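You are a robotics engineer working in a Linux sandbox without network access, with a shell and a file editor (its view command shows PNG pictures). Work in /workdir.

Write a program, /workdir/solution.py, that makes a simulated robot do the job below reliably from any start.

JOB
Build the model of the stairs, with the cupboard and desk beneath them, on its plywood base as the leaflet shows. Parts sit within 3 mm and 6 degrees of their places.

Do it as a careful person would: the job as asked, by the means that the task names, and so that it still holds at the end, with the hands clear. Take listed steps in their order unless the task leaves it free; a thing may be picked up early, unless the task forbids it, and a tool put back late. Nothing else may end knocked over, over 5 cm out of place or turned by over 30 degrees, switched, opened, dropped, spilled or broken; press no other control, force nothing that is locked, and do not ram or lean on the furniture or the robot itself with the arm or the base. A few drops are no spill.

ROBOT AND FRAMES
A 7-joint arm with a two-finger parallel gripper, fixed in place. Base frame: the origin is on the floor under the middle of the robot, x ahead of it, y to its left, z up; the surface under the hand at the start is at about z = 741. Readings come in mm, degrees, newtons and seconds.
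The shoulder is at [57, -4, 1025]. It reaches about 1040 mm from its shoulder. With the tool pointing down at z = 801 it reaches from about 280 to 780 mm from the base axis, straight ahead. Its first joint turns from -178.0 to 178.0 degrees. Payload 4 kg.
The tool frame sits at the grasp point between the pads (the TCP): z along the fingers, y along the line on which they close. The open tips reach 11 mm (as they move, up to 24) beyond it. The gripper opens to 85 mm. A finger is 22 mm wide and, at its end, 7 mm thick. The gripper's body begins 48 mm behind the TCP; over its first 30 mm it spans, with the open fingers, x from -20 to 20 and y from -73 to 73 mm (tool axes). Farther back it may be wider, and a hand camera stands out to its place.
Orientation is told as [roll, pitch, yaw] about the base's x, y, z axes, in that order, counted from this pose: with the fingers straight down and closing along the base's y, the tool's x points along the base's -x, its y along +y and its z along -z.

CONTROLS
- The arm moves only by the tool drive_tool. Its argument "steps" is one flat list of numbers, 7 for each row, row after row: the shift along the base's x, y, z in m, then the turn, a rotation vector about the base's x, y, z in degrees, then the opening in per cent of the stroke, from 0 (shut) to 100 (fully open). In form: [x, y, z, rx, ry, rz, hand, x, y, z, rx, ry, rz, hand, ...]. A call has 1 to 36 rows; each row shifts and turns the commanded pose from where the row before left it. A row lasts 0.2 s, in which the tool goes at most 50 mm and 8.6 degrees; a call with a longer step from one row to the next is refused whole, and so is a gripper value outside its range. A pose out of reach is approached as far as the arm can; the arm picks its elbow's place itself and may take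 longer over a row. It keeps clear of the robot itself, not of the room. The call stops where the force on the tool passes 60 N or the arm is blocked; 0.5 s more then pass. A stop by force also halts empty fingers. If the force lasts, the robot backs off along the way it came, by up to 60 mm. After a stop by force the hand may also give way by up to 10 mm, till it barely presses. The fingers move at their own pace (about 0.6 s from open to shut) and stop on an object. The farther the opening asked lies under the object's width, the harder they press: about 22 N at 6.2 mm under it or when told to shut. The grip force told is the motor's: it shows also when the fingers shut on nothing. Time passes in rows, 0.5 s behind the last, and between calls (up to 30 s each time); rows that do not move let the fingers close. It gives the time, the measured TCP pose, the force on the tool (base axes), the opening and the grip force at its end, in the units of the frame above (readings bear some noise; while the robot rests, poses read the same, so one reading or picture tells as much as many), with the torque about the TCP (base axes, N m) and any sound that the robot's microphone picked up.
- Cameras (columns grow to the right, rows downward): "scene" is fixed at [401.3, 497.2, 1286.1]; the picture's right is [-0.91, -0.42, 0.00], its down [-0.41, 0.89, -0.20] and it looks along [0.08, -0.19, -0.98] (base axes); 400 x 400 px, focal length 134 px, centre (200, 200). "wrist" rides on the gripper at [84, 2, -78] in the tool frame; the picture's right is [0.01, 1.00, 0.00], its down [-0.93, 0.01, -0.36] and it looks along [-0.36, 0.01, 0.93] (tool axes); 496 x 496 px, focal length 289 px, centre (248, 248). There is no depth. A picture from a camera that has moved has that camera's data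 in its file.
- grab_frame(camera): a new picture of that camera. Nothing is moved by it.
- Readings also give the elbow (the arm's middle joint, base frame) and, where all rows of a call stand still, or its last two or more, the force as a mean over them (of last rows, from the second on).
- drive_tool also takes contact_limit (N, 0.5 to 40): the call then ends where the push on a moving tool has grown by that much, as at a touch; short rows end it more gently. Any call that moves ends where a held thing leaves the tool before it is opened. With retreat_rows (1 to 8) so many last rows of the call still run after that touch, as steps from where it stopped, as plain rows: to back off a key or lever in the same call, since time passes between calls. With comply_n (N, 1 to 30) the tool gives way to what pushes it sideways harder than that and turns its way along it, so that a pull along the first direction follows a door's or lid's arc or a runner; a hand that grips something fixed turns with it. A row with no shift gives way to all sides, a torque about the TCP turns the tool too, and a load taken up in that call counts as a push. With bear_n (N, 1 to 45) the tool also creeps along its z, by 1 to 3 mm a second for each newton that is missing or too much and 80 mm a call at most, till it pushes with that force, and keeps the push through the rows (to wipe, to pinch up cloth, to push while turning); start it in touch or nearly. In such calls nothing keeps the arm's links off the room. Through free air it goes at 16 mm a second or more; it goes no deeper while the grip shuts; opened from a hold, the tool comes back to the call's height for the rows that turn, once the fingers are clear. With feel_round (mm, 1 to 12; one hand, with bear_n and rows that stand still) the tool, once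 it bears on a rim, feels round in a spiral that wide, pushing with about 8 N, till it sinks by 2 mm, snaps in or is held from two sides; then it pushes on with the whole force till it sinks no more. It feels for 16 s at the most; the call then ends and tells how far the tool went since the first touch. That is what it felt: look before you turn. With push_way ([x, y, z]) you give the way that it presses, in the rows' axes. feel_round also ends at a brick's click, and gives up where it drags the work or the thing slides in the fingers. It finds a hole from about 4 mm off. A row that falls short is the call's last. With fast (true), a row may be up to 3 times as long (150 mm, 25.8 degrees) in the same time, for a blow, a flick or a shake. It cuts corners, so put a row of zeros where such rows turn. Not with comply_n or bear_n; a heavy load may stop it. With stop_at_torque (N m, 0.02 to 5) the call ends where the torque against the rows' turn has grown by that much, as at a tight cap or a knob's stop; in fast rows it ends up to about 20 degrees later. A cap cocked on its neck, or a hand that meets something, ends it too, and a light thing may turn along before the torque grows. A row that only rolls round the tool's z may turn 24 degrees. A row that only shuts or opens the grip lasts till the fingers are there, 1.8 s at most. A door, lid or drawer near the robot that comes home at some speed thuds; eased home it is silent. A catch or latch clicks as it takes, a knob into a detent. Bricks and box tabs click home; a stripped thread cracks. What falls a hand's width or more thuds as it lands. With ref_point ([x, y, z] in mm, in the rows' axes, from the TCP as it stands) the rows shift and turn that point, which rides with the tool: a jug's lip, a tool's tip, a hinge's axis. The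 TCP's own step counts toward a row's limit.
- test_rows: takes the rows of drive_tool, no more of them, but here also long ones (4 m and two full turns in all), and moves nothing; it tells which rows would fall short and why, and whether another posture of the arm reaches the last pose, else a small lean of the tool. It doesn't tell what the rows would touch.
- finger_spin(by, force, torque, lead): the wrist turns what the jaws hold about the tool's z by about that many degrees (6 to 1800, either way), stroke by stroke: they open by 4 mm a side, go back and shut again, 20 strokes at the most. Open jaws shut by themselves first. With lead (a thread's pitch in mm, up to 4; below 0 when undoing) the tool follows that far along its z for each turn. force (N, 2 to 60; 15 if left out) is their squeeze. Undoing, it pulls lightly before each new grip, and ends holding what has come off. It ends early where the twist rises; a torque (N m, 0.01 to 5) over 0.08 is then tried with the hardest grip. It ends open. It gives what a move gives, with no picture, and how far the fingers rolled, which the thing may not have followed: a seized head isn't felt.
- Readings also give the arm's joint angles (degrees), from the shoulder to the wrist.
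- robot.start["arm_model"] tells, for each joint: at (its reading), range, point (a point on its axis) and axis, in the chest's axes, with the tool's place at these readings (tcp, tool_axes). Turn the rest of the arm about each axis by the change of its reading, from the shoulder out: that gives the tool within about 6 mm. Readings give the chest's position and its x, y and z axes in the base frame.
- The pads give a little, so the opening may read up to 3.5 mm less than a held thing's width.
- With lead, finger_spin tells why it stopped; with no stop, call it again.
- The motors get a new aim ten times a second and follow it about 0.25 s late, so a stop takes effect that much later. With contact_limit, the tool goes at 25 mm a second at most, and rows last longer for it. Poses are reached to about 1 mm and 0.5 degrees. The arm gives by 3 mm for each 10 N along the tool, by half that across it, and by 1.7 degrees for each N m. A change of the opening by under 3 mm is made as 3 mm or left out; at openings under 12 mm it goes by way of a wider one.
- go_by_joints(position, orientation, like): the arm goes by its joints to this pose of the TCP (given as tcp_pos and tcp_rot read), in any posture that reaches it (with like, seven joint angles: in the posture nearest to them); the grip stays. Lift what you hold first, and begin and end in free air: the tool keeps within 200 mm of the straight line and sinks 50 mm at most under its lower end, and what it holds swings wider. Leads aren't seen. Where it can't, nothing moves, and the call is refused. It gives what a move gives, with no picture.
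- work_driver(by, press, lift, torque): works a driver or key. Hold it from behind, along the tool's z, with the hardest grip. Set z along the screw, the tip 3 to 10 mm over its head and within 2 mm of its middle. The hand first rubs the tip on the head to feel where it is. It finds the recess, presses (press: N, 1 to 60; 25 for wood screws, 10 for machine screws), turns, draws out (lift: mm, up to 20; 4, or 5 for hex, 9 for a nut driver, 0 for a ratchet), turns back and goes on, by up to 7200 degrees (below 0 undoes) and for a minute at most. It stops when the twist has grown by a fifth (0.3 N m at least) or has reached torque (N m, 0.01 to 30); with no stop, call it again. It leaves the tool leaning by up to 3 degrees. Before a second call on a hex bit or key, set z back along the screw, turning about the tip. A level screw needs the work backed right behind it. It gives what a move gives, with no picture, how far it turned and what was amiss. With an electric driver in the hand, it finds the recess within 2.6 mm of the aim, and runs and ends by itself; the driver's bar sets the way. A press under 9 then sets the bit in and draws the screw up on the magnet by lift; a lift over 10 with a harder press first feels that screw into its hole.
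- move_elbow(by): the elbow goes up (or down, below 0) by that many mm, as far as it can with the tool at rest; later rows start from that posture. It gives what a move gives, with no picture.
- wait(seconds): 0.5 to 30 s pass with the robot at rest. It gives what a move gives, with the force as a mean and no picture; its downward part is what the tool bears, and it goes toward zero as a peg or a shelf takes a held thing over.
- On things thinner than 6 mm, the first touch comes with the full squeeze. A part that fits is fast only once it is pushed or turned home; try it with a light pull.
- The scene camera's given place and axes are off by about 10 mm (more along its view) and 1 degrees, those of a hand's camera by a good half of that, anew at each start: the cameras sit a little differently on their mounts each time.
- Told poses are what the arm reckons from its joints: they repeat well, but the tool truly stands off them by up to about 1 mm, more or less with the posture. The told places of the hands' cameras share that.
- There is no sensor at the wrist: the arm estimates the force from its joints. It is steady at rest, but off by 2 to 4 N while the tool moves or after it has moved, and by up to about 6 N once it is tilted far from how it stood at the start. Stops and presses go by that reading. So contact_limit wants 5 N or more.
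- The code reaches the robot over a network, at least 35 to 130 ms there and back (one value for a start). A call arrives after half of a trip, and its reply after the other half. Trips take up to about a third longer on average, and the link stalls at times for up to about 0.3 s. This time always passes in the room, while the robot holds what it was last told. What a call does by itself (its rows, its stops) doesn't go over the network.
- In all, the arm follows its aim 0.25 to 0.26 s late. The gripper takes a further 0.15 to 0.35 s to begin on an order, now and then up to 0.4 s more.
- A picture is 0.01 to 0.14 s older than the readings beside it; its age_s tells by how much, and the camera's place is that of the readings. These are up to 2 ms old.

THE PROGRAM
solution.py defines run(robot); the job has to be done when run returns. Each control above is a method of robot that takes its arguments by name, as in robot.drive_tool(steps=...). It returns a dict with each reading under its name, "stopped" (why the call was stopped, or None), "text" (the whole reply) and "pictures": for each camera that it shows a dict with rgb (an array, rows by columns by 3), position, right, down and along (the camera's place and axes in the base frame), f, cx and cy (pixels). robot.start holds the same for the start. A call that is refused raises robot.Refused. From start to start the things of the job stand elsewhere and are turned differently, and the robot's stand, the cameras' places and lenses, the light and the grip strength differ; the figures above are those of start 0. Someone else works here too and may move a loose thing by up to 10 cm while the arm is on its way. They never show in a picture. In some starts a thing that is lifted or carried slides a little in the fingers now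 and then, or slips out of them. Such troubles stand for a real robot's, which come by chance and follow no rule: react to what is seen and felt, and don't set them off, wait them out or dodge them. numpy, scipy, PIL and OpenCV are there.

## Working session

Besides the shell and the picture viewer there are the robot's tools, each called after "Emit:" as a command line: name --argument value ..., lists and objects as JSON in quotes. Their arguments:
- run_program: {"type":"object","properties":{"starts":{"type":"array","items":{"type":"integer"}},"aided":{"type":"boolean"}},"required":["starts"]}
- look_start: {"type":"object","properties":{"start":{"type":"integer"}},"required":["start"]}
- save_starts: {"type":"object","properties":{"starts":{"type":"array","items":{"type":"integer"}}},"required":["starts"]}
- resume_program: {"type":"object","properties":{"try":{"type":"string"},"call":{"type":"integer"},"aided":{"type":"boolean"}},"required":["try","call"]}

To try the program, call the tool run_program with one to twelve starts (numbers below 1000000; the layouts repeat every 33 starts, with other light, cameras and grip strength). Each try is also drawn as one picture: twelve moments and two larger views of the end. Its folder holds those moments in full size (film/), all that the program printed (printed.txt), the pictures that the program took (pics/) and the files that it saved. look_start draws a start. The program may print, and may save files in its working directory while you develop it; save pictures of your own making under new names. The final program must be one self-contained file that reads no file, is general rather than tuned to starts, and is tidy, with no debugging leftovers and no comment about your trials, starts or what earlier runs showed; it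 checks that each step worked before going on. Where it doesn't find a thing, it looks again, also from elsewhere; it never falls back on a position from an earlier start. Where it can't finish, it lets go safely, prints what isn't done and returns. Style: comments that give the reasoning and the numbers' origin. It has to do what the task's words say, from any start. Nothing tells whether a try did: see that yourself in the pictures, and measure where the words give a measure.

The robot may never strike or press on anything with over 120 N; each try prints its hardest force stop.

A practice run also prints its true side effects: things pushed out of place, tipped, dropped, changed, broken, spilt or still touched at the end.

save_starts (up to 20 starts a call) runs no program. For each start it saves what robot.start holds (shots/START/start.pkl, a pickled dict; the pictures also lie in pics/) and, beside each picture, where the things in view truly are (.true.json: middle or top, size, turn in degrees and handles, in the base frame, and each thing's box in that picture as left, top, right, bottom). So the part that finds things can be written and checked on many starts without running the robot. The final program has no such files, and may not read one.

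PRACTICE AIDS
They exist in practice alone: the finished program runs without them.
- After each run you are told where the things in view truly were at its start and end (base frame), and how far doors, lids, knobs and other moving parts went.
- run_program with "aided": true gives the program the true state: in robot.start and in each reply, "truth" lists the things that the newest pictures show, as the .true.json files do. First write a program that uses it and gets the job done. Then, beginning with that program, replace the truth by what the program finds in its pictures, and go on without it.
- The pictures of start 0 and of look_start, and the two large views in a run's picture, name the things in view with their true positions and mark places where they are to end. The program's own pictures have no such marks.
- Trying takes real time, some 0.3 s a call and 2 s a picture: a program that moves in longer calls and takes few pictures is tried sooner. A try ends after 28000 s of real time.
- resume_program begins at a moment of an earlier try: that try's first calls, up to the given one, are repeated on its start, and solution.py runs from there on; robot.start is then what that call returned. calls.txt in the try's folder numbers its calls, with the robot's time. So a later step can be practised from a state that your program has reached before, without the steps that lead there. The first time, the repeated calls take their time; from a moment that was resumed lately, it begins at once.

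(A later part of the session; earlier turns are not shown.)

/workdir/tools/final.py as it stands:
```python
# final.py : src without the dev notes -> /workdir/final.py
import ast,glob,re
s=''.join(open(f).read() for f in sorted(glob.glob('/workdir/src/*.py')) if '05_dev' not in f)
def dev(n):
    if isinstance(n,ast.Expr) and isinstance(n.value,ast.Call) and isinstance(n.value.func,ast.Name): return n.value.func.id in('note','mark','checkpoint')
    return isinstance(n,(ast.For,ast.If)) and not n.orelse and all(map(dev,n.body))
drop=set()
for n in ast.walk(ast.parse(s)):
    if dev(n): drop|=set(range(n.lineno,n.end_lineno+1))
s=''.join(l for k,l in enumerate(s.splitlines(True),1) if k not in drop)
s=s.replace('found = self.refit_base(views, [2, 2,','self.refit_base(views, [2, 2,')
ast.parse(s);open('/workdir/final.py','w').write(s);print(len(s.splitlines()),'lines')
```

```bash
cd /workdir; awk 'length>120 {print FILENAME": "FNR": "$0}' final.py; sed -n 420,800p final.py
```

```text
final.py: 2348:         """The strings can tip by 7 degrees in their slots, and stay so. Where the wall string is hidden, treads tell."""

def grips(point, across, width, depths, cost=0.0, approach=-EZ, leans=(0, 15, 30, 45), cants=(0,), rough=False):
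    """Ways to pinch a part at a point. Both tips pass the point by one of the depths, the first being the best.

    The hand may lean either way along the pads, or be canted a little across them.
    """
    axes, found = pose(point, np.column_stack([np.cross(across, approach), across, approach])), []
    leans, cants = (np.union1d(angles, np.negative(angles)) for angles in (leans, cants))
    for (k, depth), lean, cant, half in itertools.product(enumerate(depths), leans, cants, (0, 180)):
        depth += abs(np.sin(np.radians([cant, lean]))) @ (width / 2, -FINGER_WIDTH / 2)
        tool = axes @ shift(z=depth) @ turn(cant * EX) @ turn(lean * EY) @ turn(half * EZ) @ shift(z=-tip_reach(width))
        found.append(Grip(cost + abs(lean) / 20 + abs(cant) / 6 + 1.5 * k, tool, width, rough))
    return found


def rough_grips(point, across, width, depth, *approaches, cost=1.0, leans=WIDE_LEANS):
    return [grip for way in approaches for grip in grips(point, across, width, [depth], cost, way, leans, rough=True)]


def post_grips(z, width, *elsewhere):
    """Near the top, from above or from the side. A fallen post may have to be taken elsewhere: (z, width)."""
    holds = grips((0, 0, z), EY, width, [12]) + grips((0, 0, z), EY, width, [9, width / 2], 1, EX, WIDE_LEANS)
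    return holds + [grip for z, width in elsewhere
                    for grip in rough_grips((0, 0, z), EY, width, 4, EX, cost=3, leans=(0, 25, 50))]


def string_grips(point, *elsewhere):
    """Over the centre of mass, or by the tall end once the treads are on.

    A fallen string is stood up by its top step, and shifted by (point, across, width).
    """
    return grips(point, EY, 12, [12]) + rough_grips((120, 0, 115), EY, 12, 4, -EX, cost=8, leans=(30, 45)) + [
        grip for z in (145, 153) for grip in rough_grips((100, 0, z), EX, 40, 6, EY, -EY, cost=(z - 141) / 4)] + [
        grip for hold in elsewhere for grip in rough_grips(*hold, 5, EY, -EY, cost=4, leans=(0, 20, 40))]


class Kind:
    """
    rests   how it usually lies on the bench, up to a turn about the vertical
    faces   how it can lie on a flat top after a fall; the first is the proper way
    drops   (turn, height) from which it may be let go, to fall onto the first face
    entry   how far over its place it first meets its pins or slots
    push    the force (N) that it bears there without turning in the weakest grip
    camera  the sides (model bearings) from which the hand's camera sees it go in well
    clear   the share of its outline that pictures show as clear edges when it is where it is thought to be
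    twins   the turns that leave it the same
    decoy   a turn that leaves it looking nearly the same from afar
    ends    of a slender part: the hand's camera has to see one of them, or a slide in the fingers would not show
    """

    def __init__(self, name, shape, rests, faces, holds, entry, push, camera, clear,
                 twins=(), drops=(), decoy=None, ends=()):
        self.name, self.shape, self.entry, self.push, self.camera = name, shape, entry, push, camera
        self.rests, self.faces, self.twins = rests, [shape.laid(turn(face)) for face in faces], [np.eye(4), *twins]
        self.clear, self.decoy, self.ends = clear, decoy, ends
        self.layings = [(face, face) for face in self.faces]
        self.layings[1:1] = [(shift(z=height) @ shape.laid(turn(tilt)), self.faces[0]) for tilt, height in drops]
        self.grips = [grip for grip in sorted(holds, key=lambda grip: grip.cost)
                      if shape.distance(apply(grip.pose, finger_cloud(grip.width + 10))).min() > 0.5]

    def nearest_twin(self, T, other):
        """Of the poses that look the same as T, the one that is turned least from another."""
        return min((T @ twin for twin in self.twins), key=lambda U: norm(turn_between(other, U)))

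    def up(self, T):
        """At pose T, the upward normal of the face that the part most nearly lies on."""
        return max((T[:3, :3] @ twin[:3, :3] @ face[2, :3] for twin in self.twins for face in self.faces),
                   key=lambda normal: normal[2])


HALF_TURN, ANY_TURN = [turn(180 * EZ)], [turn(a * EZ) for a in range(15, 360, 15)]
UPRIGHT = np.zeros(3)
LID_LIES = -12.0 * EX              # on a flat top the lid lies on its lip and its plug

CUPBOARDS = Kind(
    "cupboard", CUPBOARD, [shift()], [UPRIGHT, 90 * EX, -90 * EX, -90 * EY, 62 * EY, 180 * EX],
    [grip for d in (0, -12, 12) for grip in
     grips((d, 0, 56), EY, 50, [24, 17, 11], abs(d) / 6) + grips((0, d, 56), EX, 44, [8.5], 3 + abs(d) / 6)]
    + rough_grips((0, 0, 28), EY, 50, 12, EX, -EX, EZ) + rough_grips((8, 0, 35), EX, 60, 12, EY, -EY),
    entry=9.5, push=10, camera=(0, 180), clear=0.73)
LEGS = Kind(
    "desk leg", LEG, [shift()], [UPRIGHT, 90 * EY, 90 * EX],
    grips((0, 0, 48), EX, 12, [23]) + grips((0, 0, 48), EY, 50, [23], 2)
    + rough_grips((0, 0, 26), EY, 50, 6, EX) + rough_grips((0, 0, 26), EX, 12, 8, EY),
    entry=SLOT_DEPTH, push=10, camera=(90, 180), clear=0.6, twins=HALF_TURN)
WELLS = Kind(
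    "desk well", WELL, [shift()], [UPRIGHT, 180 * EX, -90 * EY, 90 * EX],
    grips((0, 0, 14), EY, 50, [13, 10, 7]) + grips((43, 0, 14), EX, 3.4, [8, 5], 4)
    + rough_grips((15, 0, 7), EY, 50, 6.5, EZ, -EZ) + rough_grips((38, 19, 7), EZ, 14, 17, -EY),
    entry=6, push=6, camera=(0, 180), clear=0.83, twins=HALF_TURN)
LIDS = Kind(
    "desk lid", LID, [shift(z=6) @ turn(LID_LIES)] + [shift(z=16) @ turn(tilt * EX) for tilt in (-5, 0, 5)],
    [LID_LIES, 180 * EX, 90 * EY, -90 * EY],
    # Fingers that end on the splayed lip slide up it. So they pass its edge, or else pinch the top alone.
    [grip for x in (0, -25, 25) for grip in
     grips((x, -2.5, -6.7), turn(LID_LIES)[1, :3], 57.5, [4], abs(x) / 15, -turn(LID_LIES)[2, :3])
     + grips((x, -1.5, 0), EY, 53.6, [0.7], 4 + abs(x) / 15)]
    + rough_grips((0, -2.8, 0), EY, 55.6, 3, EZ),
    entry=13.5, push=6, camera=(0, 180), clear=0.73, drops=[(LID_LIES, 7)], decoy=turn(180 * EZ, -1.4 * EY))
STRINGS = WALL_STRINGS, OPEN_STRINGS = tuple(Kind(
    name, shape, [shift(z=2)], [UPRIGHT, 90 * EX, -90 * EX], holds,
    entry=SLOT_DEPTH, push=6, camera=(180,), clear=clear)
    for name, shape, holds, clear in (
        ("wall string", WALL_STRING, string_grips((32, 0, 95), ((-50, 0, 27), EZ, 54)), 0.62),
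        ("open string", OPEN_STRING, string_grips((24, 0, 93), ((113, 0, 60), EX, 14), ((113, 0, 20), EX, 14),
                                                  ((-94, 0, 14), EZ, 28)), 0.85)))
TREADS = Kind(       # on the ladder, on the mat, or with one edge fallen off the ladder's end
    "tread", TREAD, [shift(z=10) @ turn(90 * EZ), shift(), shift(z=7) @ turn(11 * EY), shift(z=8.5) @ turn(23 * EY)],
    [UPRIGHT, 90 * EY],
    [grip for y in (0, -17, 17, -36, 36) for grip in
     grips((0, y, 0), EX, 43, [5, 0.4, -1.2], abs(y) / 25, cants=(0, 6))]
    + rough_grips((-21.5, 0, 3), EZ, 6, 14, EX),
    entry=6, push=6, camera=(90,), clear=0.85, twins=[turn(180 * axis, TREAD.centre) for axis in (EZ, EY, EX)],
    drops=[(UPRIGHT, 7), (45 * EY, 0)])
BALUSTERS, NEWELS = (Kind(       # seen along the row, one post would hide the next
    name, shape, [shift(z=5)], [90 * EY], holds,
    entry=TENON, push=8, camera=(90, 150, -150), clear=clear, twins=ANY_TURN, ends=[(0, 0, 0)])
    for name, shape, holds, clear in (
        ("baluster", BALUSTER, post_grips(80, 9, (24, 10), (50, 10), (92, 8.6), (5, 5)), 0.72),
        ("newel post", NEWEL, post_grips(87, 14, (28, 14), (55, 12.6), (5, 5)), 0.6)))
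RAILS = Kind(
    "handrail", RAIL, [shift(z=18) @ turn(roll * EX) @ inv(RAIL_AXES) for roll in (-90, 90)],
    [PITCH * EY, 90 * EX, -90 * EX],
    # The hand's camera sees the lower end go on. The nearer the fingers are to the upper end,
    # the less an error in the bar's slope takes that one off its pin.
    [grip for s in (46, 36, 28, 14, 0, -22, -36) for grip in
     grips(s * RAIL_AXES[:3, 0], EY, 12, [11, 8, 5], abs(s - 36) / 16, leans=(0, 8, 15, 23, 30))]
    + [grip for s in (0, -36, 36) for grip in
       rough_grips(s * RAIL_AXES[:3, 0], RAIL_AXES[:3, 2], 10, 7, EY, -EY, cost=abs(s) / 40, leans=(0, 15, 30))],
    entry=10, push=6, camera=(180,), clear=0.7, twins=[turn(180 * EY)], decoy=turn(180 * RAIL_AXES[:3, 0]),
    ends=[(106, 0, 65), (-106, 0, -65)])


class Part:
    """One part of the kit: its place in the model frame, the parts it rests on, and its pose once found."""

    def __init__(self, kind, place, *mates):
        self.kind, self.shape, self.place, self.mates = kind, kind.shape, shift(*place), mates
        self.release = np.eye(4)      # where the fingers let go of it, seen from its place
        self.pose, self.fitted = None, False


def leaflet_steps():
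    """The parts in the leaflet's order."""
    step_z = STEP_Z - SLOT_DEPTH
    post_z = step_z + TREAD_THICK - TENON
    cupboard, leg = Part(CUPBOARDS, (CUPBOARD_X, 0, 0)), Part(LEGS, (LEG_X, 0, -SLOT_DEPTH))
    well = Part(WELLS, (LEG_X - 35.25, 0, 40), cupboard, leg)
    lid = Part(LIDS, (LEG_X - 35.25, 0, 54), well)
    strings = [Part(WALL_STRINGS, (0, STRING_Y, -SLOT_DEPTH)), Part(OPEN_STRINGS, (0, -STRING_Y, -SLOT_DEPTH))]
    treads = [Part(TREADS, (x, 0, z), *strings) for x, z in zip(STEP_X, step_z)]
    # Behind the second tread the cupboard leaves 4.5 mm for a 7.5 mm finger. That tread is set on its
    # pin with its back edge raised over the cupboard's top, and sinks the last 8 mm by itself.
    treads[1].release = shift(z=5.3) @ turn(-10.5 * EY)
    balusters, newels = ([Part(kind, (STEP_X[k], -STRING_Y, post_z[k]), treads[k]) for k in steps]
                         for kind, steps in ((BALUSTERS, (1, 2, 3, 4)), (NEWELS, (0, 5))))
    rail = Part(RAILS, (STEP_X.mean(), -STRING_Y, post_z.mean() + 97 + 7), *newels)
    return [cupboard, leg, well, lid, *strings, *treads, *balusters, *newels, rail]


# ----------------------------------------------------------------------------
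# Measuring: a shape's edges are laid on the edges in the pictures.
# ----------------------------------------------------------------------------

def sample(image, uv, mode=cv2.INTER_LINEAR):
    """The image's values at any array of pixels; 0 outside it."""
    flat = uv.reshape(1, -1, 2).astype(np.float32)
    values = [cv2.remap(image, flat[:, k:k + 30000], None, mode)[0] for k in range(0, flat.shape[1], 30000)]
    return np.concatenate(values).reshape(uv.shape[:-1] + image.shape[2:])


def ramp(x, zero, one):
    return np.clip((x - zero) / (one - zero), 0, 1)


def in_sight(points, eye, blockers):
    """Which points no (shape, pose) blocker hides from the eye."""
    seen, middle = np.ones(len(points), bool), points.mean(0)
    spread, sight = norm(points - middle).max(), middle - eye
    for shape, T in blockers:
        centre = apply(T, shape.centre) - eye
        if norm(centre - np.clip(centre @ sight / (sight @ sight), 0, 1) * sight) < shape.radius + spread:
            seen &= ~shape.hides(apply(inv(T), points + 1.5 * unit(eye - points)), apply(inv(T), eye))
    return seen


class View:
    """One picture. `mount` corrects the camera's told pose and is shared by the hand's views."""

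    def __init__(self, picture, mount=np.eye(4), tool=None, opening=None):
        self.rgb, self.f = np.ascontiguousarray(picture["rgb"], np.uint8), float(picture["f"])
        self.middle = np.array([picture["cx"], picture["cy"]]) - 0.5    # pixel centres are whole numbers
        u, _, vt = np.linalg.svd(np.column_stack([picture[k] for k in ("right", "down", "along")]))
        self.told, self.mount = pose(picture["position"], u @ vt), mount
        self.tool, self.opening = tool, opening

    @property
    def camera(self):
        return self.told @ self.mount

    @property
    def eye(self):
        return self.camera[:3, 3]

    def pixels(self, local):
        return self.middle + self.f * local[..., :2] / np.maximum(local[..., 2:], 1.0)

    def project(self, points):
        return self.pixels(apply(inv(self.camera), points))

    def gradient(self):
        smooth = cv2.GaussianBlur(self.rgb.astype(np.float32), (0, 0), 0.6)
        return [cv2.Scharr(smooth, cv2.CV_32F, dx, 1 - dx, scale=1 / 32) for dx in (1, 0)]

    def free(self):
        """1 where the picture shows the room, 0 on the fingers and at the border."""
        mask = np.zeros(self.rgb.shape[:2], np.uint8)
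        mask[4:-4, 4:-4] = 1
        if self.tool is not None:
            for solid in finger_solids(self.opening):
                hull = cv2.convexHull(self.project(apply(self.tool, solid.corners)).round().astype(np.int32))
                cv2.fillConvexPoly(mask, hull, 0)
        return cv2.erode(mask, np.ones((5, 5), np.uint8))

    def colours(self):
        """How well each pixel fits each of the kit's COLOURS, 0 to 255.

        Light and cast vary, so colours are taken as log ratios against the green mat's in the same picture.
        """
        r, g, b = np.log(cv2.GaussianBlur(self.rgb.astype(np.float32), (0, 0), 0.8) + 4).transpose(2, 0, 1)
        tone = np.stack([r - g, b - g, g], -1)
        pixels = cv2.blur(tone, (5, 5))[::3, ::3][(self.free[::3, ::3] > 0) & (g[::3, ::3] > np.log(35))]
        green = pixels[:, 0] + 0.3 * pixels[:, 1]
        mat = np.median(pixels[green <= np.percentile(green, 8)], 0)
        for _ in range(3):
            off = norm(pixels[:, :2] - mat[:2])
            mat = np.median(pixels[off <= max(0.05, off.min())], 0)
        red, blue, light = (tone - mat).transpose(2, 0, 1)
        warm = red - 0.25 * blue
        clipped = ramp(r, np.log(246), np.log(257))       # there the red is stronger than it reads
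        wood = ramp(warm + 0.1 * clipped, 0.15, 0.3) * ramp(light, -1.2, -0.7)
        brown = ramp(red, 0.2, 0.38) * ramp(light, 0.55, 0.25)
        white = ramp(light, -0.15, 0.2) * ramp(warm, 0.42, 0.28) * ramp(np.maximum(red, 0.6 * blue), 0.05, 0.13)
        slate = ramp(blue + 0.3 * red, 0.03, 0.11) * ramp(blue, -0.02, 0.03) * ramp(light, 1.1, 0.8)
        return (255 * np.stack([wood, brown, white, slate], -1)).astype(np.uint8)

    def unblot(self):
        vars(self).pop("free", None)

    def blot_out(self, shape, T):
        local = apply(inv(self.camera) @ T, shape.cloud)
        uv = self.pixels(local[local[:, 2] > 20])
        if len(uv):
            cv2.fillConvexPoly(self.free, cv2.convexHull(uv.round().astype(np.int32)), 0)

    def blot_edges(self, things):
        """Leave out the edges that belong to (shape, pose) things, so that no other shape is laid on them."""
        lines = []
        for shape, T in things:
            points, tangents = self.outline(shape, T, things)
            lines += list(self.project(apply(T, points[:, None] + tangents[:, None] * shape.spacing * [[-0.6], [0.6]])))
        cv2.polylines(self.free, [line.round().astype(np.int32) for line in lines], False, 0, 2)

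    def shows(self, points, blockers=()):
        """Which points lie in the picture, hidden neither by the fingers nor by (shape, pose) blockers."""
        if not len(points):
            return np.zeros(0, bool)
        inside = sample(self.free, self.project(points)[None], cv2.INTER_NEAREST)[0] > 0
        return inside & in_sight(points, self.eye, blockers)

    def outline(self, shape, T, blockers):
        points, tangents = shape.outline(apply(inv(T), self.eye))
        seen = self.shows(apply(T, points), blockers)
        return points[seen], tangents[seen]

    def edges_near(self, local, tangents, reach):
        """For edge points in the camera's frame: the picture's best edge within `reach` pixels across each.

        Gives the normals in the picture, the offsets along them, how clear each edge is (0 to 1)
        and the share of its length that foreshortening leaves.
        """
        uv = self.pixels(local)
        along = self.pixels(local + tangents) - uv
        length = np.minimum(norm(along) * local[:, 2] / self.f, 1)
        normal = unit(along)[:, ::-1] * (1, -1)
        offsets = np.arange(-reach - 0.5, reach + 0.6, 0.5)
        gx, gy = (sample(g, uv[:, None] + offsets[:, None] * normal[:, None], cv2.INTER_CUBIC) for g in self.gradient)
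        nx, ny = normal.T[:, :, None, None]
        across, aslant = norm(gx * nx + gy * ny), norm(gy * nx - gx * ny)
        # Grain gives slopes of about 3 grey levels a pixel; a clear edge is steeper and runs the right way.
        clear = across ** 2 / (across ** 2 + 4 * aslant ** 2 + 6.0 ** 2)
        before, peak, after = across[:, :-2], across[:, 1:-1], across[:, 2:]
        clear = clear[:, 1:-1] * ((peak >= before) & (peak > after))
        best = np.arange(len(uv)), (clear * peak ** 0.3 * np.exp(-(offsets[1:-1] / reach) ** 2)).argmax(1)
        vertex = 0.25 * (after - before)[best] / np.maximum((2 * peak - before - after)[best], 1e-6)
        return normal, offsets[1:-1][best[1]] + np.clip(vertex, -0.25, 0.25), clear[best], length


class Group:
    """Several (shape, pose) members that are fitted as one."""

    def __init__(self, members):
        self.members = members

    def outline(self, eye):
        seen = [(T, *shape.outline(apply(inv(T), eye))) for shape, T in self.members]
        return np.vstack([apply(T, p) for T, p, _ in seen]), np.vstack([t @ T[:3, :3].T for T, _, t in seen])


def twist(x):
    return shift(*x[:3]) @ turn(x[3:6])


def twist_rows(points, pull):
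    """How much a twist (mm, degrees) moves points along the given directions."""
    return np.hstack([pull, np.radians(np.cross(points, pull))])


Fit = collections.namedtuple("Fit", "pose support count spread mount")


def fit(shape, start, views, freedom, frame=None, blockers=(), reaches=(6, 4, 2.5, 1.5, 1.5), mount_freedom=1e-4):
    """Move a shape from `start` till its edges lie on the pictures' (robust Gauss-Newton).

    freedom holds the standard deviations of the shifts along, and turns about, the axes of `frame`.
    The arm's told pose is off by some tenths of a millimetre, differently in each posture, so every
    view but the last may shift by that much: the result holds for the newest view's posture.
    support is the share of the outline that was found again, count the number of points behind it.
    """
    frame = pose(apply(start, shape.centre)) if frame is None else frame
    sigma = np.r_[freedom, np.broadcast_to(mount_freedom, 6), np.full(3 * len(views) - 3, 0.3), [1e-4] * 3]
    x, prior = np.zeros(len(sigma)), np.diag(sigma ** -2.0)
    outlines = None
    for round_, reach in enumerate(reaches):
        T = frame @ twist(x[:6]) @ inv(frame) @ start
        if round_ in (0, 2):
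            outlines = [view.outline(shape, T, blockers) for view in views]
        rows = []
        for k, (view, (points, tangents)) in enumerate(zip(views, outlines)):
            if len(points):
                own = slice(12 + 3 * k, 15 + 3 * k)
                camera = view.camera @ twist(x[6:12]) @ shift(*x[own])
                M, F = inv(camera) @ T, inv(frame) @ camera
                local = apply(M, points)
                normal, offset, clear, length = view.edges_near(local, tangents @ M[:3, :3].T, reach)
                depth = np.maximum(local[:, 2:], 1.0)
                pull = np.c_[normal, -(normal * local[:, :2]).sum(1, keepdims=True) / depth] * view.f / depth
                J = np.zeros((len(local), len(x)))
                J[:, :6] = twist_rows(apply(F, local) - x[:3], pull @ F[:3, :3].T)
                J[:, 6:12], J[:, own] = -twist_rows(local, pull), -pull
                rows.append((J, offset, clear, length))
        if not rows:
            return Fit(start, 0.0, 0, np.asarray(freedom, float), np.eye(4))
        J, offset, clear, length = (np.concatenate(column) for column in zip(*rows))
        step = np.zeros(len(x))
        for scale in (reach, reach / 2, reach / 3):
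            # Neighbouring points share their errors, so each counts as good to one pixel only.
            weight = clear * length / (1 + ((offset - J @ step) / scale) ** 2)
            H = J.T @ (J * weight[:, None]) + prior
            step = np.linalg.solve(H, J.T @ (weight * offset) - prior @ x)
        x += step
    found = clear * np.exp(-0.5 * ((offset - J @ step) / 0.8) ** 2)
    return Fit(frame @ twist(x[:6]) @ inv(frame) @ start, found @ length / max(length.sum(), 1.0), length.sum(),
               np.sqrt(np.diag(np.linalg.inv(H))[:6]), twist(x[6:12]))


# ----------------------------------------------------------------------------
# Finding: the pictures are laid on level planes. A thing's edges and colours
# agree between the views on the planes at their own heights.
# ----------------------------------------------------------------------------

class Survey:
    """A patch of the table (ranges of x and y in `frame`) as several views show it."""

    CELL, LEVEL_STEP = 2.0, 3.0

    def __init__(self, views, frame, xs, ys):
        self.views, self.frame = views, frame
```

```bash
cd /workdir; sed -n 1000,1480p final.py
```

```text
FINGERS_DOWN = turn(180 * EX)


def hand_axes(heading, lean=0.0):
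    """Fingers down and the camera's side towards `heading`; then leant over to that side."""
    return turn(heading * EZ) @ turn(lean * EY) @ FINGERS_DOWN


def wrist_of(T):
    return apply(T, -HAND * EZ) - SHOULDER


def posture(T):
    """The joint angles, and the elbow's place, that give a pose with the elbow straight up."""
    wrist = wrist_of(T)
    d = np.clip(norm(wrist), UPPER_ARM - FOREARM + 1, UPPER_ARM + FOREARM - 1)
    at_shoulder, at_wrist = (np.degrees(np.arccos((a * a + d * d - b * b) / (2 * a * d)))
                             for a, b in ((UPPER_ARM, FOREARM), (FOREARM, UPPER_ARM)))
    j1, j2, j4 = bearing(wrist), angle_between(wrist, EZ) - at_shoulder, at_shoulder + at_wrist
    upper = turn(j1 * EZ) @ turn(j2 * EY)
    M = inv(upper @ turn(j4 * EY)) @ T
    joints = [j1, j2, 0.0, j4, -bearing(M[:2, 2]), angle_between(M[:3, 2], EZ), bearing(M[2, :2])]
    return joints, SHOULDER + UPPER_ARM * upper[:3, 2]


def slack(T):
    """How far a pose lies inside the arm's reach, in mm or degrees; below 0 it is outside."""
    wrist = wrist_of(T)
    reach = min(LONGEST - norm(wrist), norm(wrist) - SHORTEST, norm(wrist[:2]) - 170)
    if reach < 0:
        return reach
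    j5, j6, j7 = posture(T)[0][4:]
    return min(reach, 150 - abs(j5), 113 - j6, j6 - 15, 172 - abs(j7))


def within_reach(T):
    """The pose, drawn in or pushed out at its height till the wrist can be there."""
    wrist = wrist_of(T)
    near, far = (np.sqrt(max(d ** 2 - wrist[2] ** 2, 170 ** 2)) for d in (SHORTEST, LONGEST))
    return shift(*(unit(wrist[:2]) * np.clip(norm(wrist[:2]), near, far) - wrist[:2])) @ T


def blend(A, B, share):
    return pose(A[:3, 3] + share * (B - A)[:3, 3], (turn(share * turn_between(A, B)) @ A)[:3, :3])


def straight(A, B, step):
    """Poses from A to B that are `step` mm apart; a degree counts as 5 mm."""
    n = int(max(norm((B - A)[:3, 3]), 5 * norm(turn_between(A, B))) / step) + 1
    return [blend(A, B, (k + 1) / n) for k in range(n)]


def swing(A, B, step):
    """Like straight, but round the shoulder, and never turning the hand through its last joint's stop."""
    def split(T):
        out = T[:3, 3] - SHOULDER
        radial = turn(-bearing(out) * EZ) @ T
        tilt = turn_onto(-EZ, radial[:3, 2])
        j7 = posture(T)[0][6]
        return np.r_[norm(out[:2]), out[2], bearing(out), j7 + wrap(bearing((turn(-tilt) @ radial)[:2, 0]) - j7), tilt]

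    def join(q):
        return pose(SHOULDER) @ turn(q[2] * EZ) @ shift(q[0], 0, q[1]) @ turn(q[4:]) @ hand_axes(q[3])
    a, b = split(A), split(B)
    d = b - a
    length = max(norm([d[0], d[1], np.radians(d[2]) * max(a[0], b[0])]), 5 * (abs(d[2] + d[3]) + norm(d[4:])))
    n = int(length / step) + 1
    return [within_reach(join(a + d * (k + 1) / n)) for k in range(n)]


class Arm:
    """The robot's controls. Rows are steps from the commanded pose, which is tracked here as `aim`."""

    def __init__(self, robot):
        self.robot, self.mount, self.strength, self.blocked = robot, np.eye(4), None, False
        self.note(robot.start)
        self.aim, self.grip = self.tool, min(self.opening, STROKE)
        view = View(self.picture("wrist"))
        self.camera, self.field = inv(self.tool) @ view.told, (view.middle[1] - 8) / view.f

    def note(self, reply):
        turned = Rotation.from_euler("xyz", reply["tcp_rot"], degrees=True).as_matrix()
        self.tool = pose(reply["tcp_pos"], turned @ np.diag([-1.0, 1.0, -1.0]))
        self.opening, self.force = reply["opening"], np.array(reply["force"])
        self.finger_force = reply["finger_force"]
        self.joints, self.elbow, self.stopped = reply["joint angles"], np.array(reply["elbow"]), reply["stopped"]

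    def picture(self, camera):
        return self.robot.grab_frame(camera=camera)["pictures"][camera]

    def view(self):
        view = View(self.picture("wrist"), self.mount, opening=self.opening)
        self.tool = view.tool = view.told @ inv(self.camera)    # the camera's axes are told with more digits
        return view

    def shows(self, points):
        """Which points between the pads' planes, in the tool frame, are in the picture and not behind the fingers."""
        _, down, along = apply(inv(self.camera @ self.mount), points).T
        return (abs(down) < self.field * along) & (points[:, 0] > -30)

    def drive(self, path, **options):
        """Go through the poses, a row each where the limits allow. False if the arm was stopped on the way."""
        rows = []
        for goal in path:
            for T in straight(self.aim, goal, 42):
                rows.append([*(T - self.aim)[:3, 3] / 1000, *turn_between(self.aim, T), 100 * self.grip / STROKE])
                self.aim = T
        for first in range(0, len(rows), 36):
            self.note(self.robot.drive_tool(steps=np.ravel(rows[first:first + 36]).tolist(), **options))
            if self.stopped:
                self.aim = self.tool
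                return False
        return True

    def glide(self, path):
        """Drive through free air and come to rest.

        There the tool lands within some tenths of a millimetre of its aim, which keeps the tracking true.
        """
        arrived = self.drive(path + path[-1:])
        lost = norm((self.tool - self.aim)[:3, 3]) > 2.5 or norm(turn_between(self.aim, self.tool)) > 1.2
        self.blocked = lost and norm(self.force) > 12          # more than the force reading is ever off by
        if not self.blocked:
            self.aim = blend(self.aim, self.tool, 1.0 if lost else 0.3)
        return arrived and not lost

    def unfold(self):
        """Go high over the bench and into the posture that the reach tests reckon with.

        The arm may start in another, and its wrist may turn over when the hand has been in line with the forearm.
        """
        self.glide(swing(self.aim, shift(z=max(SHOULDER[2] + 70 - self.aim[2, 3], 0)) @ self.aim, 40))
        azimuth = bearing(self.tool[:3, 3] - SHOULDER)
        for height, radius, aside in itertools.product((70, 150), (400, 480), (0, -30, 30, -60, 60)):
            T = pose(SHOULDER) @ turn((azimuth + aside) * EZ) @ shift(radius, 0, height) @ hand_axes(0)
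            with contextlib.suppress(self.robot.Refused):
                self.note(self.robot.go_by_joints(position=T[:3, 3].tolist(), like=list(map(float, posture(T)[0])),
                                                  orientation=[0.0, 0.0, float(wrap(azimuth + aside + 180))]))
                self.aim = self.tool
                return

        self.grip = float(np.clip(opening, 0, STROKE))
        self.drive([self.aim] * 3)

    def try_strength(self):
        """The motor's full force shows when the fingers shut on nothing."""
        self.set_grip(0)
        self.drive([self.aim])
        self.strength = self.finger_force

    def pinch(self, width):
        """Close on a part with about 28 N: from a harder grip it would shoot away if it slipped.

        The force grows from nothing at 2 mm under the width to the full strength at 6.2 mm.
        """
        self.set_grip(width - 2 - 4.2 * min(28 / self.strength, 1.5))
        self.drive([self.aim])


# ----------------------------------------------------------------------------
# Moving among the things on the bench.
# ----------------------------------------------------------------------------

class Trouble(Exception):
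    """A step did not work as planned."""


class Replan(Trouble):
    """A part lies otherwise than was thought, and its pose has been put right."""


class Stuck(Trouble):
    """There is no plan for a step."""


class Room:
    """Clearance tests against (shape, pose) obstacles and the bench top, whose pose is `top`."""

    ENOUGH = 20.0

    def __init__(self, obstacles, top):
        self.obstacles, self.level = obstacles, inv(top)[2]
        corners = [apply(T, shape.corners) for shape, T in obstacles]
        self.low = np.array([c.min(0) for c in corners]) - self.ENOUGH
        self.high = np.array([c.max(0) for c in corners]) + self.ENOUGH

    def height(self, points):
        return (points @ self.level[:3]).min() + self.level[3]

    def gap(self, points):
        least = self.ENOUGH
        for k in np.flatnonzero(((self.low < points.max(0)) & (self.high > points.min(0))).all(1)):
            shape, T = self.obstacles[k]
            local = apply(inv(T), points)
            local = local[((local > shape.low - least) & (local < shape.high + least)).all(1)]
            if len(local):
                least = min(least, shape.distance(local).min())
        return least

    def arm_gap(self, T):
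        """For the hand's body and the forearm. Their sizes are less sure, so 4 mm are taken off."""
        joints, elbow = posture(T)
        axis = along_line(wrist_of(T) + SHOULDER, elbow, 25)
        points = np.vstack([apply(T, HAND_BODY), apply(T @ turn(joints[6] * EZ), WRIST_LINK)]
                           + [axis + 52 * side for side in (EX, -EX, EY, -EY, EZ, -EZ)])
        return min(self.gap(points), self.height(points)) - 4

    def hand_gap(self, T, cloud):
        """For the whole arm, with `cloud` for the fingers and what they hold."""
        points = apply(T, cloud)
        return min(self.gap(points), self.height(points), self.arm_gap(T))


class Mover:
    """Knows where things are and takes the hand from place to place without touching them."""

    def __init__(self, robot, parts):
        self.arm, self.parts = Arm(robot), parts
        self.base = self.leaflet = None
        self.held = self.in_hand = None      # the part between the fingers and its pose in the tool frame
        self.gripped = None                  # that pose as it was gripped, or after its last slide
        self.taken = None                    # where that part was taken from, and with what opening
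        self.handled = None                  # the part that the hand last went for
        self.tries = collections.Counter()   # how often each grip has been tried on the part in work
        self.misses = 0                      # how often the fingers have failed to close on it
        self.unknown = []                    # space to keep out of till it has been looked at

    @property
    def top(self):
        return self.base @ shift(z=-BASE_THICK)

    def off_mat(self, T):
        """How far a place lies outside the part of the mat where things are safe to leave."""
        place = apply(inv(self.top), T[:3, 3])[:2]
        return norm(place - place.clip((MAT_X[0] + 40, MAT_Y[0] + 30), (MAT_X[1] - 40, MAT_Y[1] - 100)))

    def things(self, but=()):
        """The base, the leaflet and the parts at rest, as (shape, pose)."""
        found = [(BASE, self.base), (LEAFLET, self.leaflet)]
        found += [(p.shape, p.pose) for p in self.parts if p is not self.held and p not in but]
        return [(shape, T) for shape, T in found if T is not None]

    def blockers(self, but=()):
        """All that may hide something from the hand's camera just now."""
        held = [] if self.held is None or self.held in but else [(self.held.shape, self.arm.tool @ self.in_hand)]
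        return self.things(but) + held + [(rack, self.base) for rack in RACKS]

    def room(self, but=()):
        fixed = [(shape, self.base) for shape in RACKS + SURROUNDINGS + self.unknown]
        return Room(self.things(but) + fixed, self.top)

    @contextlib.contextmanager
    def warily(self, *parts):
        """Keep the hand well off the model and these parts: till a look tells, they may lean or lie a little aside."""
        def envelope(things):
            points = np.vstack([apply(inv(self.base) @ T, shape.corners) for shape, T in things])
            points = np.vstack([points + 8 * EZ, points * (1, 1, 0) - BASE_THICK * EZ])
            points = np.vstack([points + corner for corner in rectangle(0, 0, 0, 20, 40)])
            return Shape("white", [Solid(points[ConvexHull(points).vertices])], spacing=100.0)
        model = [(BASE, self.base)] + [(p.shape, self.base @ p.place) for p in self.parts if p.fitted or p in parts]
        groups, before = [model] + [[(p.shape, p.pose)] for p in parts if p.pose is not None], self.unknown
        self.unknown = before + list(map(envelope, groups))
        try:
            self.rise()
            yield
        finally:
            self.unknown = before

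    def load(self):
        fingers = finger_cloud(round(self.arm.opening))
        return fingers if self.held is None else np.vstack([fingers, apply(self.in_hand, self.held.shape.cloud)])

    def passage(self, start, goal):
        """A test for the stretches of a way from start to goal.

        They have to leave 12 mm all round. Straight over an end, a narrow one may be as narrow as that end is.
        """
        room, cloud, least = self.room(), self.load(), min(slack(start), slack(goal), 0) - 3
        ends = np.array([start[:2, 3], goal[:2, 3]])
        gaps = np.minimum([room.hand_gap(T, cloud) - 1.5 for T in (start, goal)], 5)

        def margin(T):
            off = norm(ends - T[:2, 3])
            return min(12, *np.maximum(gaps + off / 8, np.minimum(gaps + 0.6 * off, 7)))

        def free(A, B, narrow=True):
            return all(slack(T) > least and room.hand_gap(T, cloud) > (margin(T) if narrow else 12)
                       for T in swing(A, B, 10 if narrow else 14)[::-1])
        return free

    def route(self, goal, detours=False):
        """Up, across and down, as low as the room allows. None if there is no such way."""
        start, heights = self.arm.aim, self.top[2, 3] + np.arange(0, 480, 15)
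        free = self.passage(start, goal)
        for height in heights[heights > min(start[2, 3], goal[2, 3]) - 15]:
            A, B = (within_reach(shift(z=max(height - T[2, 3], 0)) @ T) for T in (start, goal))
            if free(A, B, narrow=False):
                if free(start, A) and free(goal, B):
                    return [start, A, B, goal]
                break

        # Far out, the hand cannot rise much before it has come in. Grow ways from both ends till they meet.
        ways, line, random = ([[start]], [[goal]]), [start] + swing(start, goal, 40), np.random.default_rng(0)
        for _ in range(500 if detours else 0):
            near = line[int(np.clip(random.uniform(-0.6, 1.6), 0, 1) * (len(line) - 1))]
            C = within_reach(shift(*random.normal(0, 60, 2), abs(random.normal(0, 130))) @ near)
            if free(C, C, narrow=False):
                for tree in ways:
                    nearest = sorted(tree, key=lambda way: norm((way[-1] - C)[:3, 3]) + 60 * len(way))[:4]
                    tree += itertools.islice((way + [C] for way in nearest if free(way[-1], C)), 1)
                if all(tree[-1][-1] is C for tree in ways):
                    return ways[0][-1] + ways[1][-1][-2::-1]
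        return None

    def fall_risk(self, T):
        """How much harm it would do if the held part fell from the hand at pose T; 1 is a fall of no height."""
        shape, local = self.held.shape, inv(self.top) @ T @ self.in_hand
        place, fall = apply(local, shape.centre), apply(local, shape.corners)[:, 2].min()
        scatter = fall / 2 + (10 if shape.flat_sided else 60)
        to_model = norm(np.maximum(abs(place[:2]) - BASE.high[:2], 0))
        to_back = norm(np.maximum([abs(place[0]) - BASE.high[0], STRING_Y - place[1]], 0))      # behind the wall string
        to_reach = 740 - norm((apply(self.top, place) - SHOULDER)[:2])
        distances = np.array([to_model, to_back, to_reach, place[1] - MAT_Y[0]])
        return 1 + fall / 30 + ramp(distances - scatter, np.array([30, 30, 50, 60]), -40) @ (6, 12, 10, 40)

    def low_route(self, start, goal):
        """The way on a grid along which a fall of the held part would do least harm (A* search), or None."""
        line, way = [start] + swing(start, goal, 10), (goal - start)[:3, 3] * (1, 1, 0)
        n, free = int(norm(way) / 40) + 1, self.passage(start, goal)
        grid = np.array([way / n, 35 * unit(np.cross(EZ, way)), 20 * EZ])
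        steps = [(i, j, 0) for i in (-1, 0, 1) for j in (-1, 0, 1) if i or j] + [(0, 0, 1), (0, 0, -1)]

        @functools.cache
        def at(cell):
            T = pose(start[:3, 3] + cell @ grid, line[round(np.clip(cell[0] / n, 0, 1) * (len(line) - 1))][:3, :3])
            return T, self.fall_risk(T)

        def harm(path):
            return sum(norm((B - A)[:3, 3]) * np.mean([self.fall_risk(T) for T in [A] + swing(A, B, 30)])
                       for A, B in zip(path, path[1:]))

        def straightened(path):
            k = next(k for k in range(len(path) - 1, 0, -1) if k == 1 or
                     harm([path[0], path[k]]) < 1.05 * harm(path[:k + 1]) and free(path[0], path[k]))
            return [path[0]] + (straightened(path[k:]) if k < len(path) - 1 else path[k:])
        queue, done = [(0.0, 0.0, [(0, 0, 0)])], set()
        while queue:
            _, cost, cells = heapq.heappop(queue)
            cell, (T, risk) = cells[-1], at(cells[-1])
            if cell in done or len(cells) > 1 and not free(at(cells[-2])[0], T):
                continue
            if cell[:2] == (n, 0) and abs(T[2, 3] - goal[2, 3] - 10) <= 10 and free(T, goal):
                return straightened([at(c)[0] for c in cells] + [goal])
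            done.add(cell)
            for step in steps:
                i, j, k = near = tuple(np.add(cell, step))
                if -3 < i < n + 3 and abs(j) < 8 and k < 16 and near not in done:
                    total = cost + norm(step @ grid) * (risk + at(near)[1]) / 2
                    heapq.heappush(queue, (total + 6 * norm((at(near)[0] - goal)[:3, 3]), total, cells + [near]))
        return None

    def rise(self):
        """Take the empty hand up over the height of any loose part: straight up, unless something overhangs it."""
        arm, room, cloud = self.arm, self.room([self.handled]), self.load()
        lift = max(self.top[2, 3] + 210 - arm.aim[2, 3], 0)
        ways = [swing(arm.aim, pose(lift * way) @ arm.aim, 25)
                for way in (EZ, -arm.aim[:3, 2], *circle(0, 0, 1, 0.6, 8))]
        arm.glide(max(ways, key=lambda way: min(2, *(room.hand_gap(T, cloud) for T in way))))

    def travel(self, goal, corners=None):
        arm = self.arm
        if self.room().hand_gap(goal, self.load()) < 0:
            raise Trouble("there is no room for the hand where it has to go")
        for _ in range(3):
            corners = corners or self.held and self.low_route(arm.aim, goal) or self.route(goal, detours=True)
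            if corners is None:
                raise Trouble("there is no free way for the arm")
            path = [arm.aim]
            for A, B in zip(corners, corners[1:]):
                if not np.allclose(A, B):
                    leg = swing(A, B, 40 if self.held is None else 30)
                    path += leg + leg[-1:]        # a still row, or the lagging arm would cut the corner
            arrived = arm.glide(path[1:] or [goal])
            stopped = str(arm.stopped)
            if arm.blocked or "force" in stopped or "blocked" in stopped and "robot" not in stopped:
                passed = np.argmin([len(straight(T, arm.aim, 1)) for T in path])
                arm.glide(path[passed::-1])       # the way back is known to be free, and unhooks what has caught
                self.check_hold()
                if self.held is None or "force" in stopped:
                    raise Trouble("the hand met something on its way")
            self.check_hold()
            self.raise_elbow()
            if arrived:
                return
            if self.held is None:
                self.rise()
                arm.unfold()
            else:                     # the part may have turned in the fingers and caught on something
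                goal = goal @ self.in_hand
                self.lift_clear()
                goal = goal @ inv(self.in_hand)
            corners = None
        raise Trouble("the arm does not get to its place")

    def check_hold(self):
        arm, part = self.arm, self.held
        if part is not None and (arm.opening < arm.grip + 1.5 or "left the tool" in str(arm.stopped)):
            part.pose, self.held = arm.tool @ self.in_hand, None
            raise Trouble(f"the {part.kind.name} slipped out of the fingers")

    def least_support(self, part):
        """How much of its outline has to show for a part to count as seen. Less after each try: it may be faint."""
        return part.kind.clear * max(0.66 - 0.06 * self.tries.total(), 0.33)

    def measure_held(self):
        """See how the part sits in the hand. The pads fix it across their faces, but it may slide down and turn."""
        self.check_hold()
        view, shape, blockers = self.arm.view(), self.held.shape, self.blockers([self.held])
        pads = view.tool @ shift(z=tip_reach(view.opening) - 10)
        before, down = inv(pads) @ view.tool @ self.gripped, unit(-pads[2, :3] * (1, 0, 1))

        def slid(found):
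            slide = inv(pads) @ found.pose @ inv(before)
            return norm(slide[:3, 3]) + norm(turn_between(np.eye(4), slide))

        def tried(slide, start):
            return fit(shape, pads @ slide @ inv(pads) @ start, [view], [0.5, 0.4, 0.6, 0.5, 0.8, 0.4], pads, blockers,
                       (4, 2.5, 1.5, 1.5))
        drops = [pose(d * down) for d in range(0, 16, 3)]
        asides = [pose(d * np.cross(EY, down)) for d in range(-6, 7, 3)]
        turns, cants = [turn(a * EY) for a in range(-12, 13, 3)], [turn(a * EX) for a in range(-12, 13, 3)]
        found = tried(np.eye(4), pads @ before)
        rounds = [[A @ B for A in shifts for B in twists if not np.allclose(A, B)] for shifts, twists in
                  ((drops, turns), (asides, turns[2:-2]), ([inv(drops[1])] + drops[:2], cants))]
        if self.held.kind is RAILS:       # it is seen edge on, so a shift and a turn together can look like neither
            rounds = [drops + turns]
        for slides in rounds:
            # Edges behind the part bear out many a pose by chance, so a slide has to be seen clearly.
            found = max([found] + [tried(slide, found.pose) for slide in slides],
                        key=lambda f: f.support - 0.03 * np.sqrt(slid(f)))
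        if found.support < 0.85 * self.least_support(self.held):
            raise Trouble(f"the {self.held.kind.name} has turned in the fingers")
        self.in_hand = inv(view.tool) @ found.pose
        if slid(found) > 2:
            self.gripped = self.in_hand
        return view

    def lift_clear(self):
        """A part that has slid or turned in the fingers may still be in its rack. Lift it till it is seen free."""
        arm, room = self.arm, self.room()
        for _ in range(4):
            self.measure_held()
            points = apply(arm.tool @ self.in_hand, self.held.shape.cloud)
            if min(room.gap(points), room.height(points)) > min(4, room.gap(points + 30 * EZ) - 1):
                break
            arm.glide(straight(arm.aim, shift(z=12) @ arm.aim, 6))

    def raise_elbow(self):
        """The elbow swings aside near a joint's stop and stays there; the reach tests want it up."""
        arm = self.arm
        sunk = posture(arm.tool)[1][2] - arm.elbow[2]
        if sunk > 25 and slack(arm.tool) > 20:
            with contextlib.suppress(arm.robot.Refused):
                arm.note(arm.robot.move_elbow(by=float(sunk)))

    def look_at(self, point, distance, heading, slant=21.0, target=None):
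        """A picture of a point, from as near to the wanted viewpoint as reach and room allow.

        The camera stands on the `heading` side and looks down `slant` off the vertical (21 with the fingers
        straight down). Viewpoints from which the `target` part is hidden are passed over.
        """
        if self.arm.joints[5] < 0 or abs(self.arm.joints[4]) > 110:      # the wrist has turned over, or is about to
            self.rise()
            self.arm.unfold()
        room, cloud = self.room(), np.vstack([self.load(), finger_cloud(STROKE)])
        blockers, camera = self.things([target]), self.arm.camera @ self.arm.mount
        sights = np.array([point]) if target is None else apply(target.pose, target.shape.skin[::5])
        choices = itertools.product(range(-180, 180, 20), (0, -10, -21, -35, -50, 12), (0, 30, 70, 120, 190))
        cost = {c: abs(c[0]) / 40 + abs(c[1]) / 12 + c[2] / 40 for c in choices}
        best = (np.inf, None)
```

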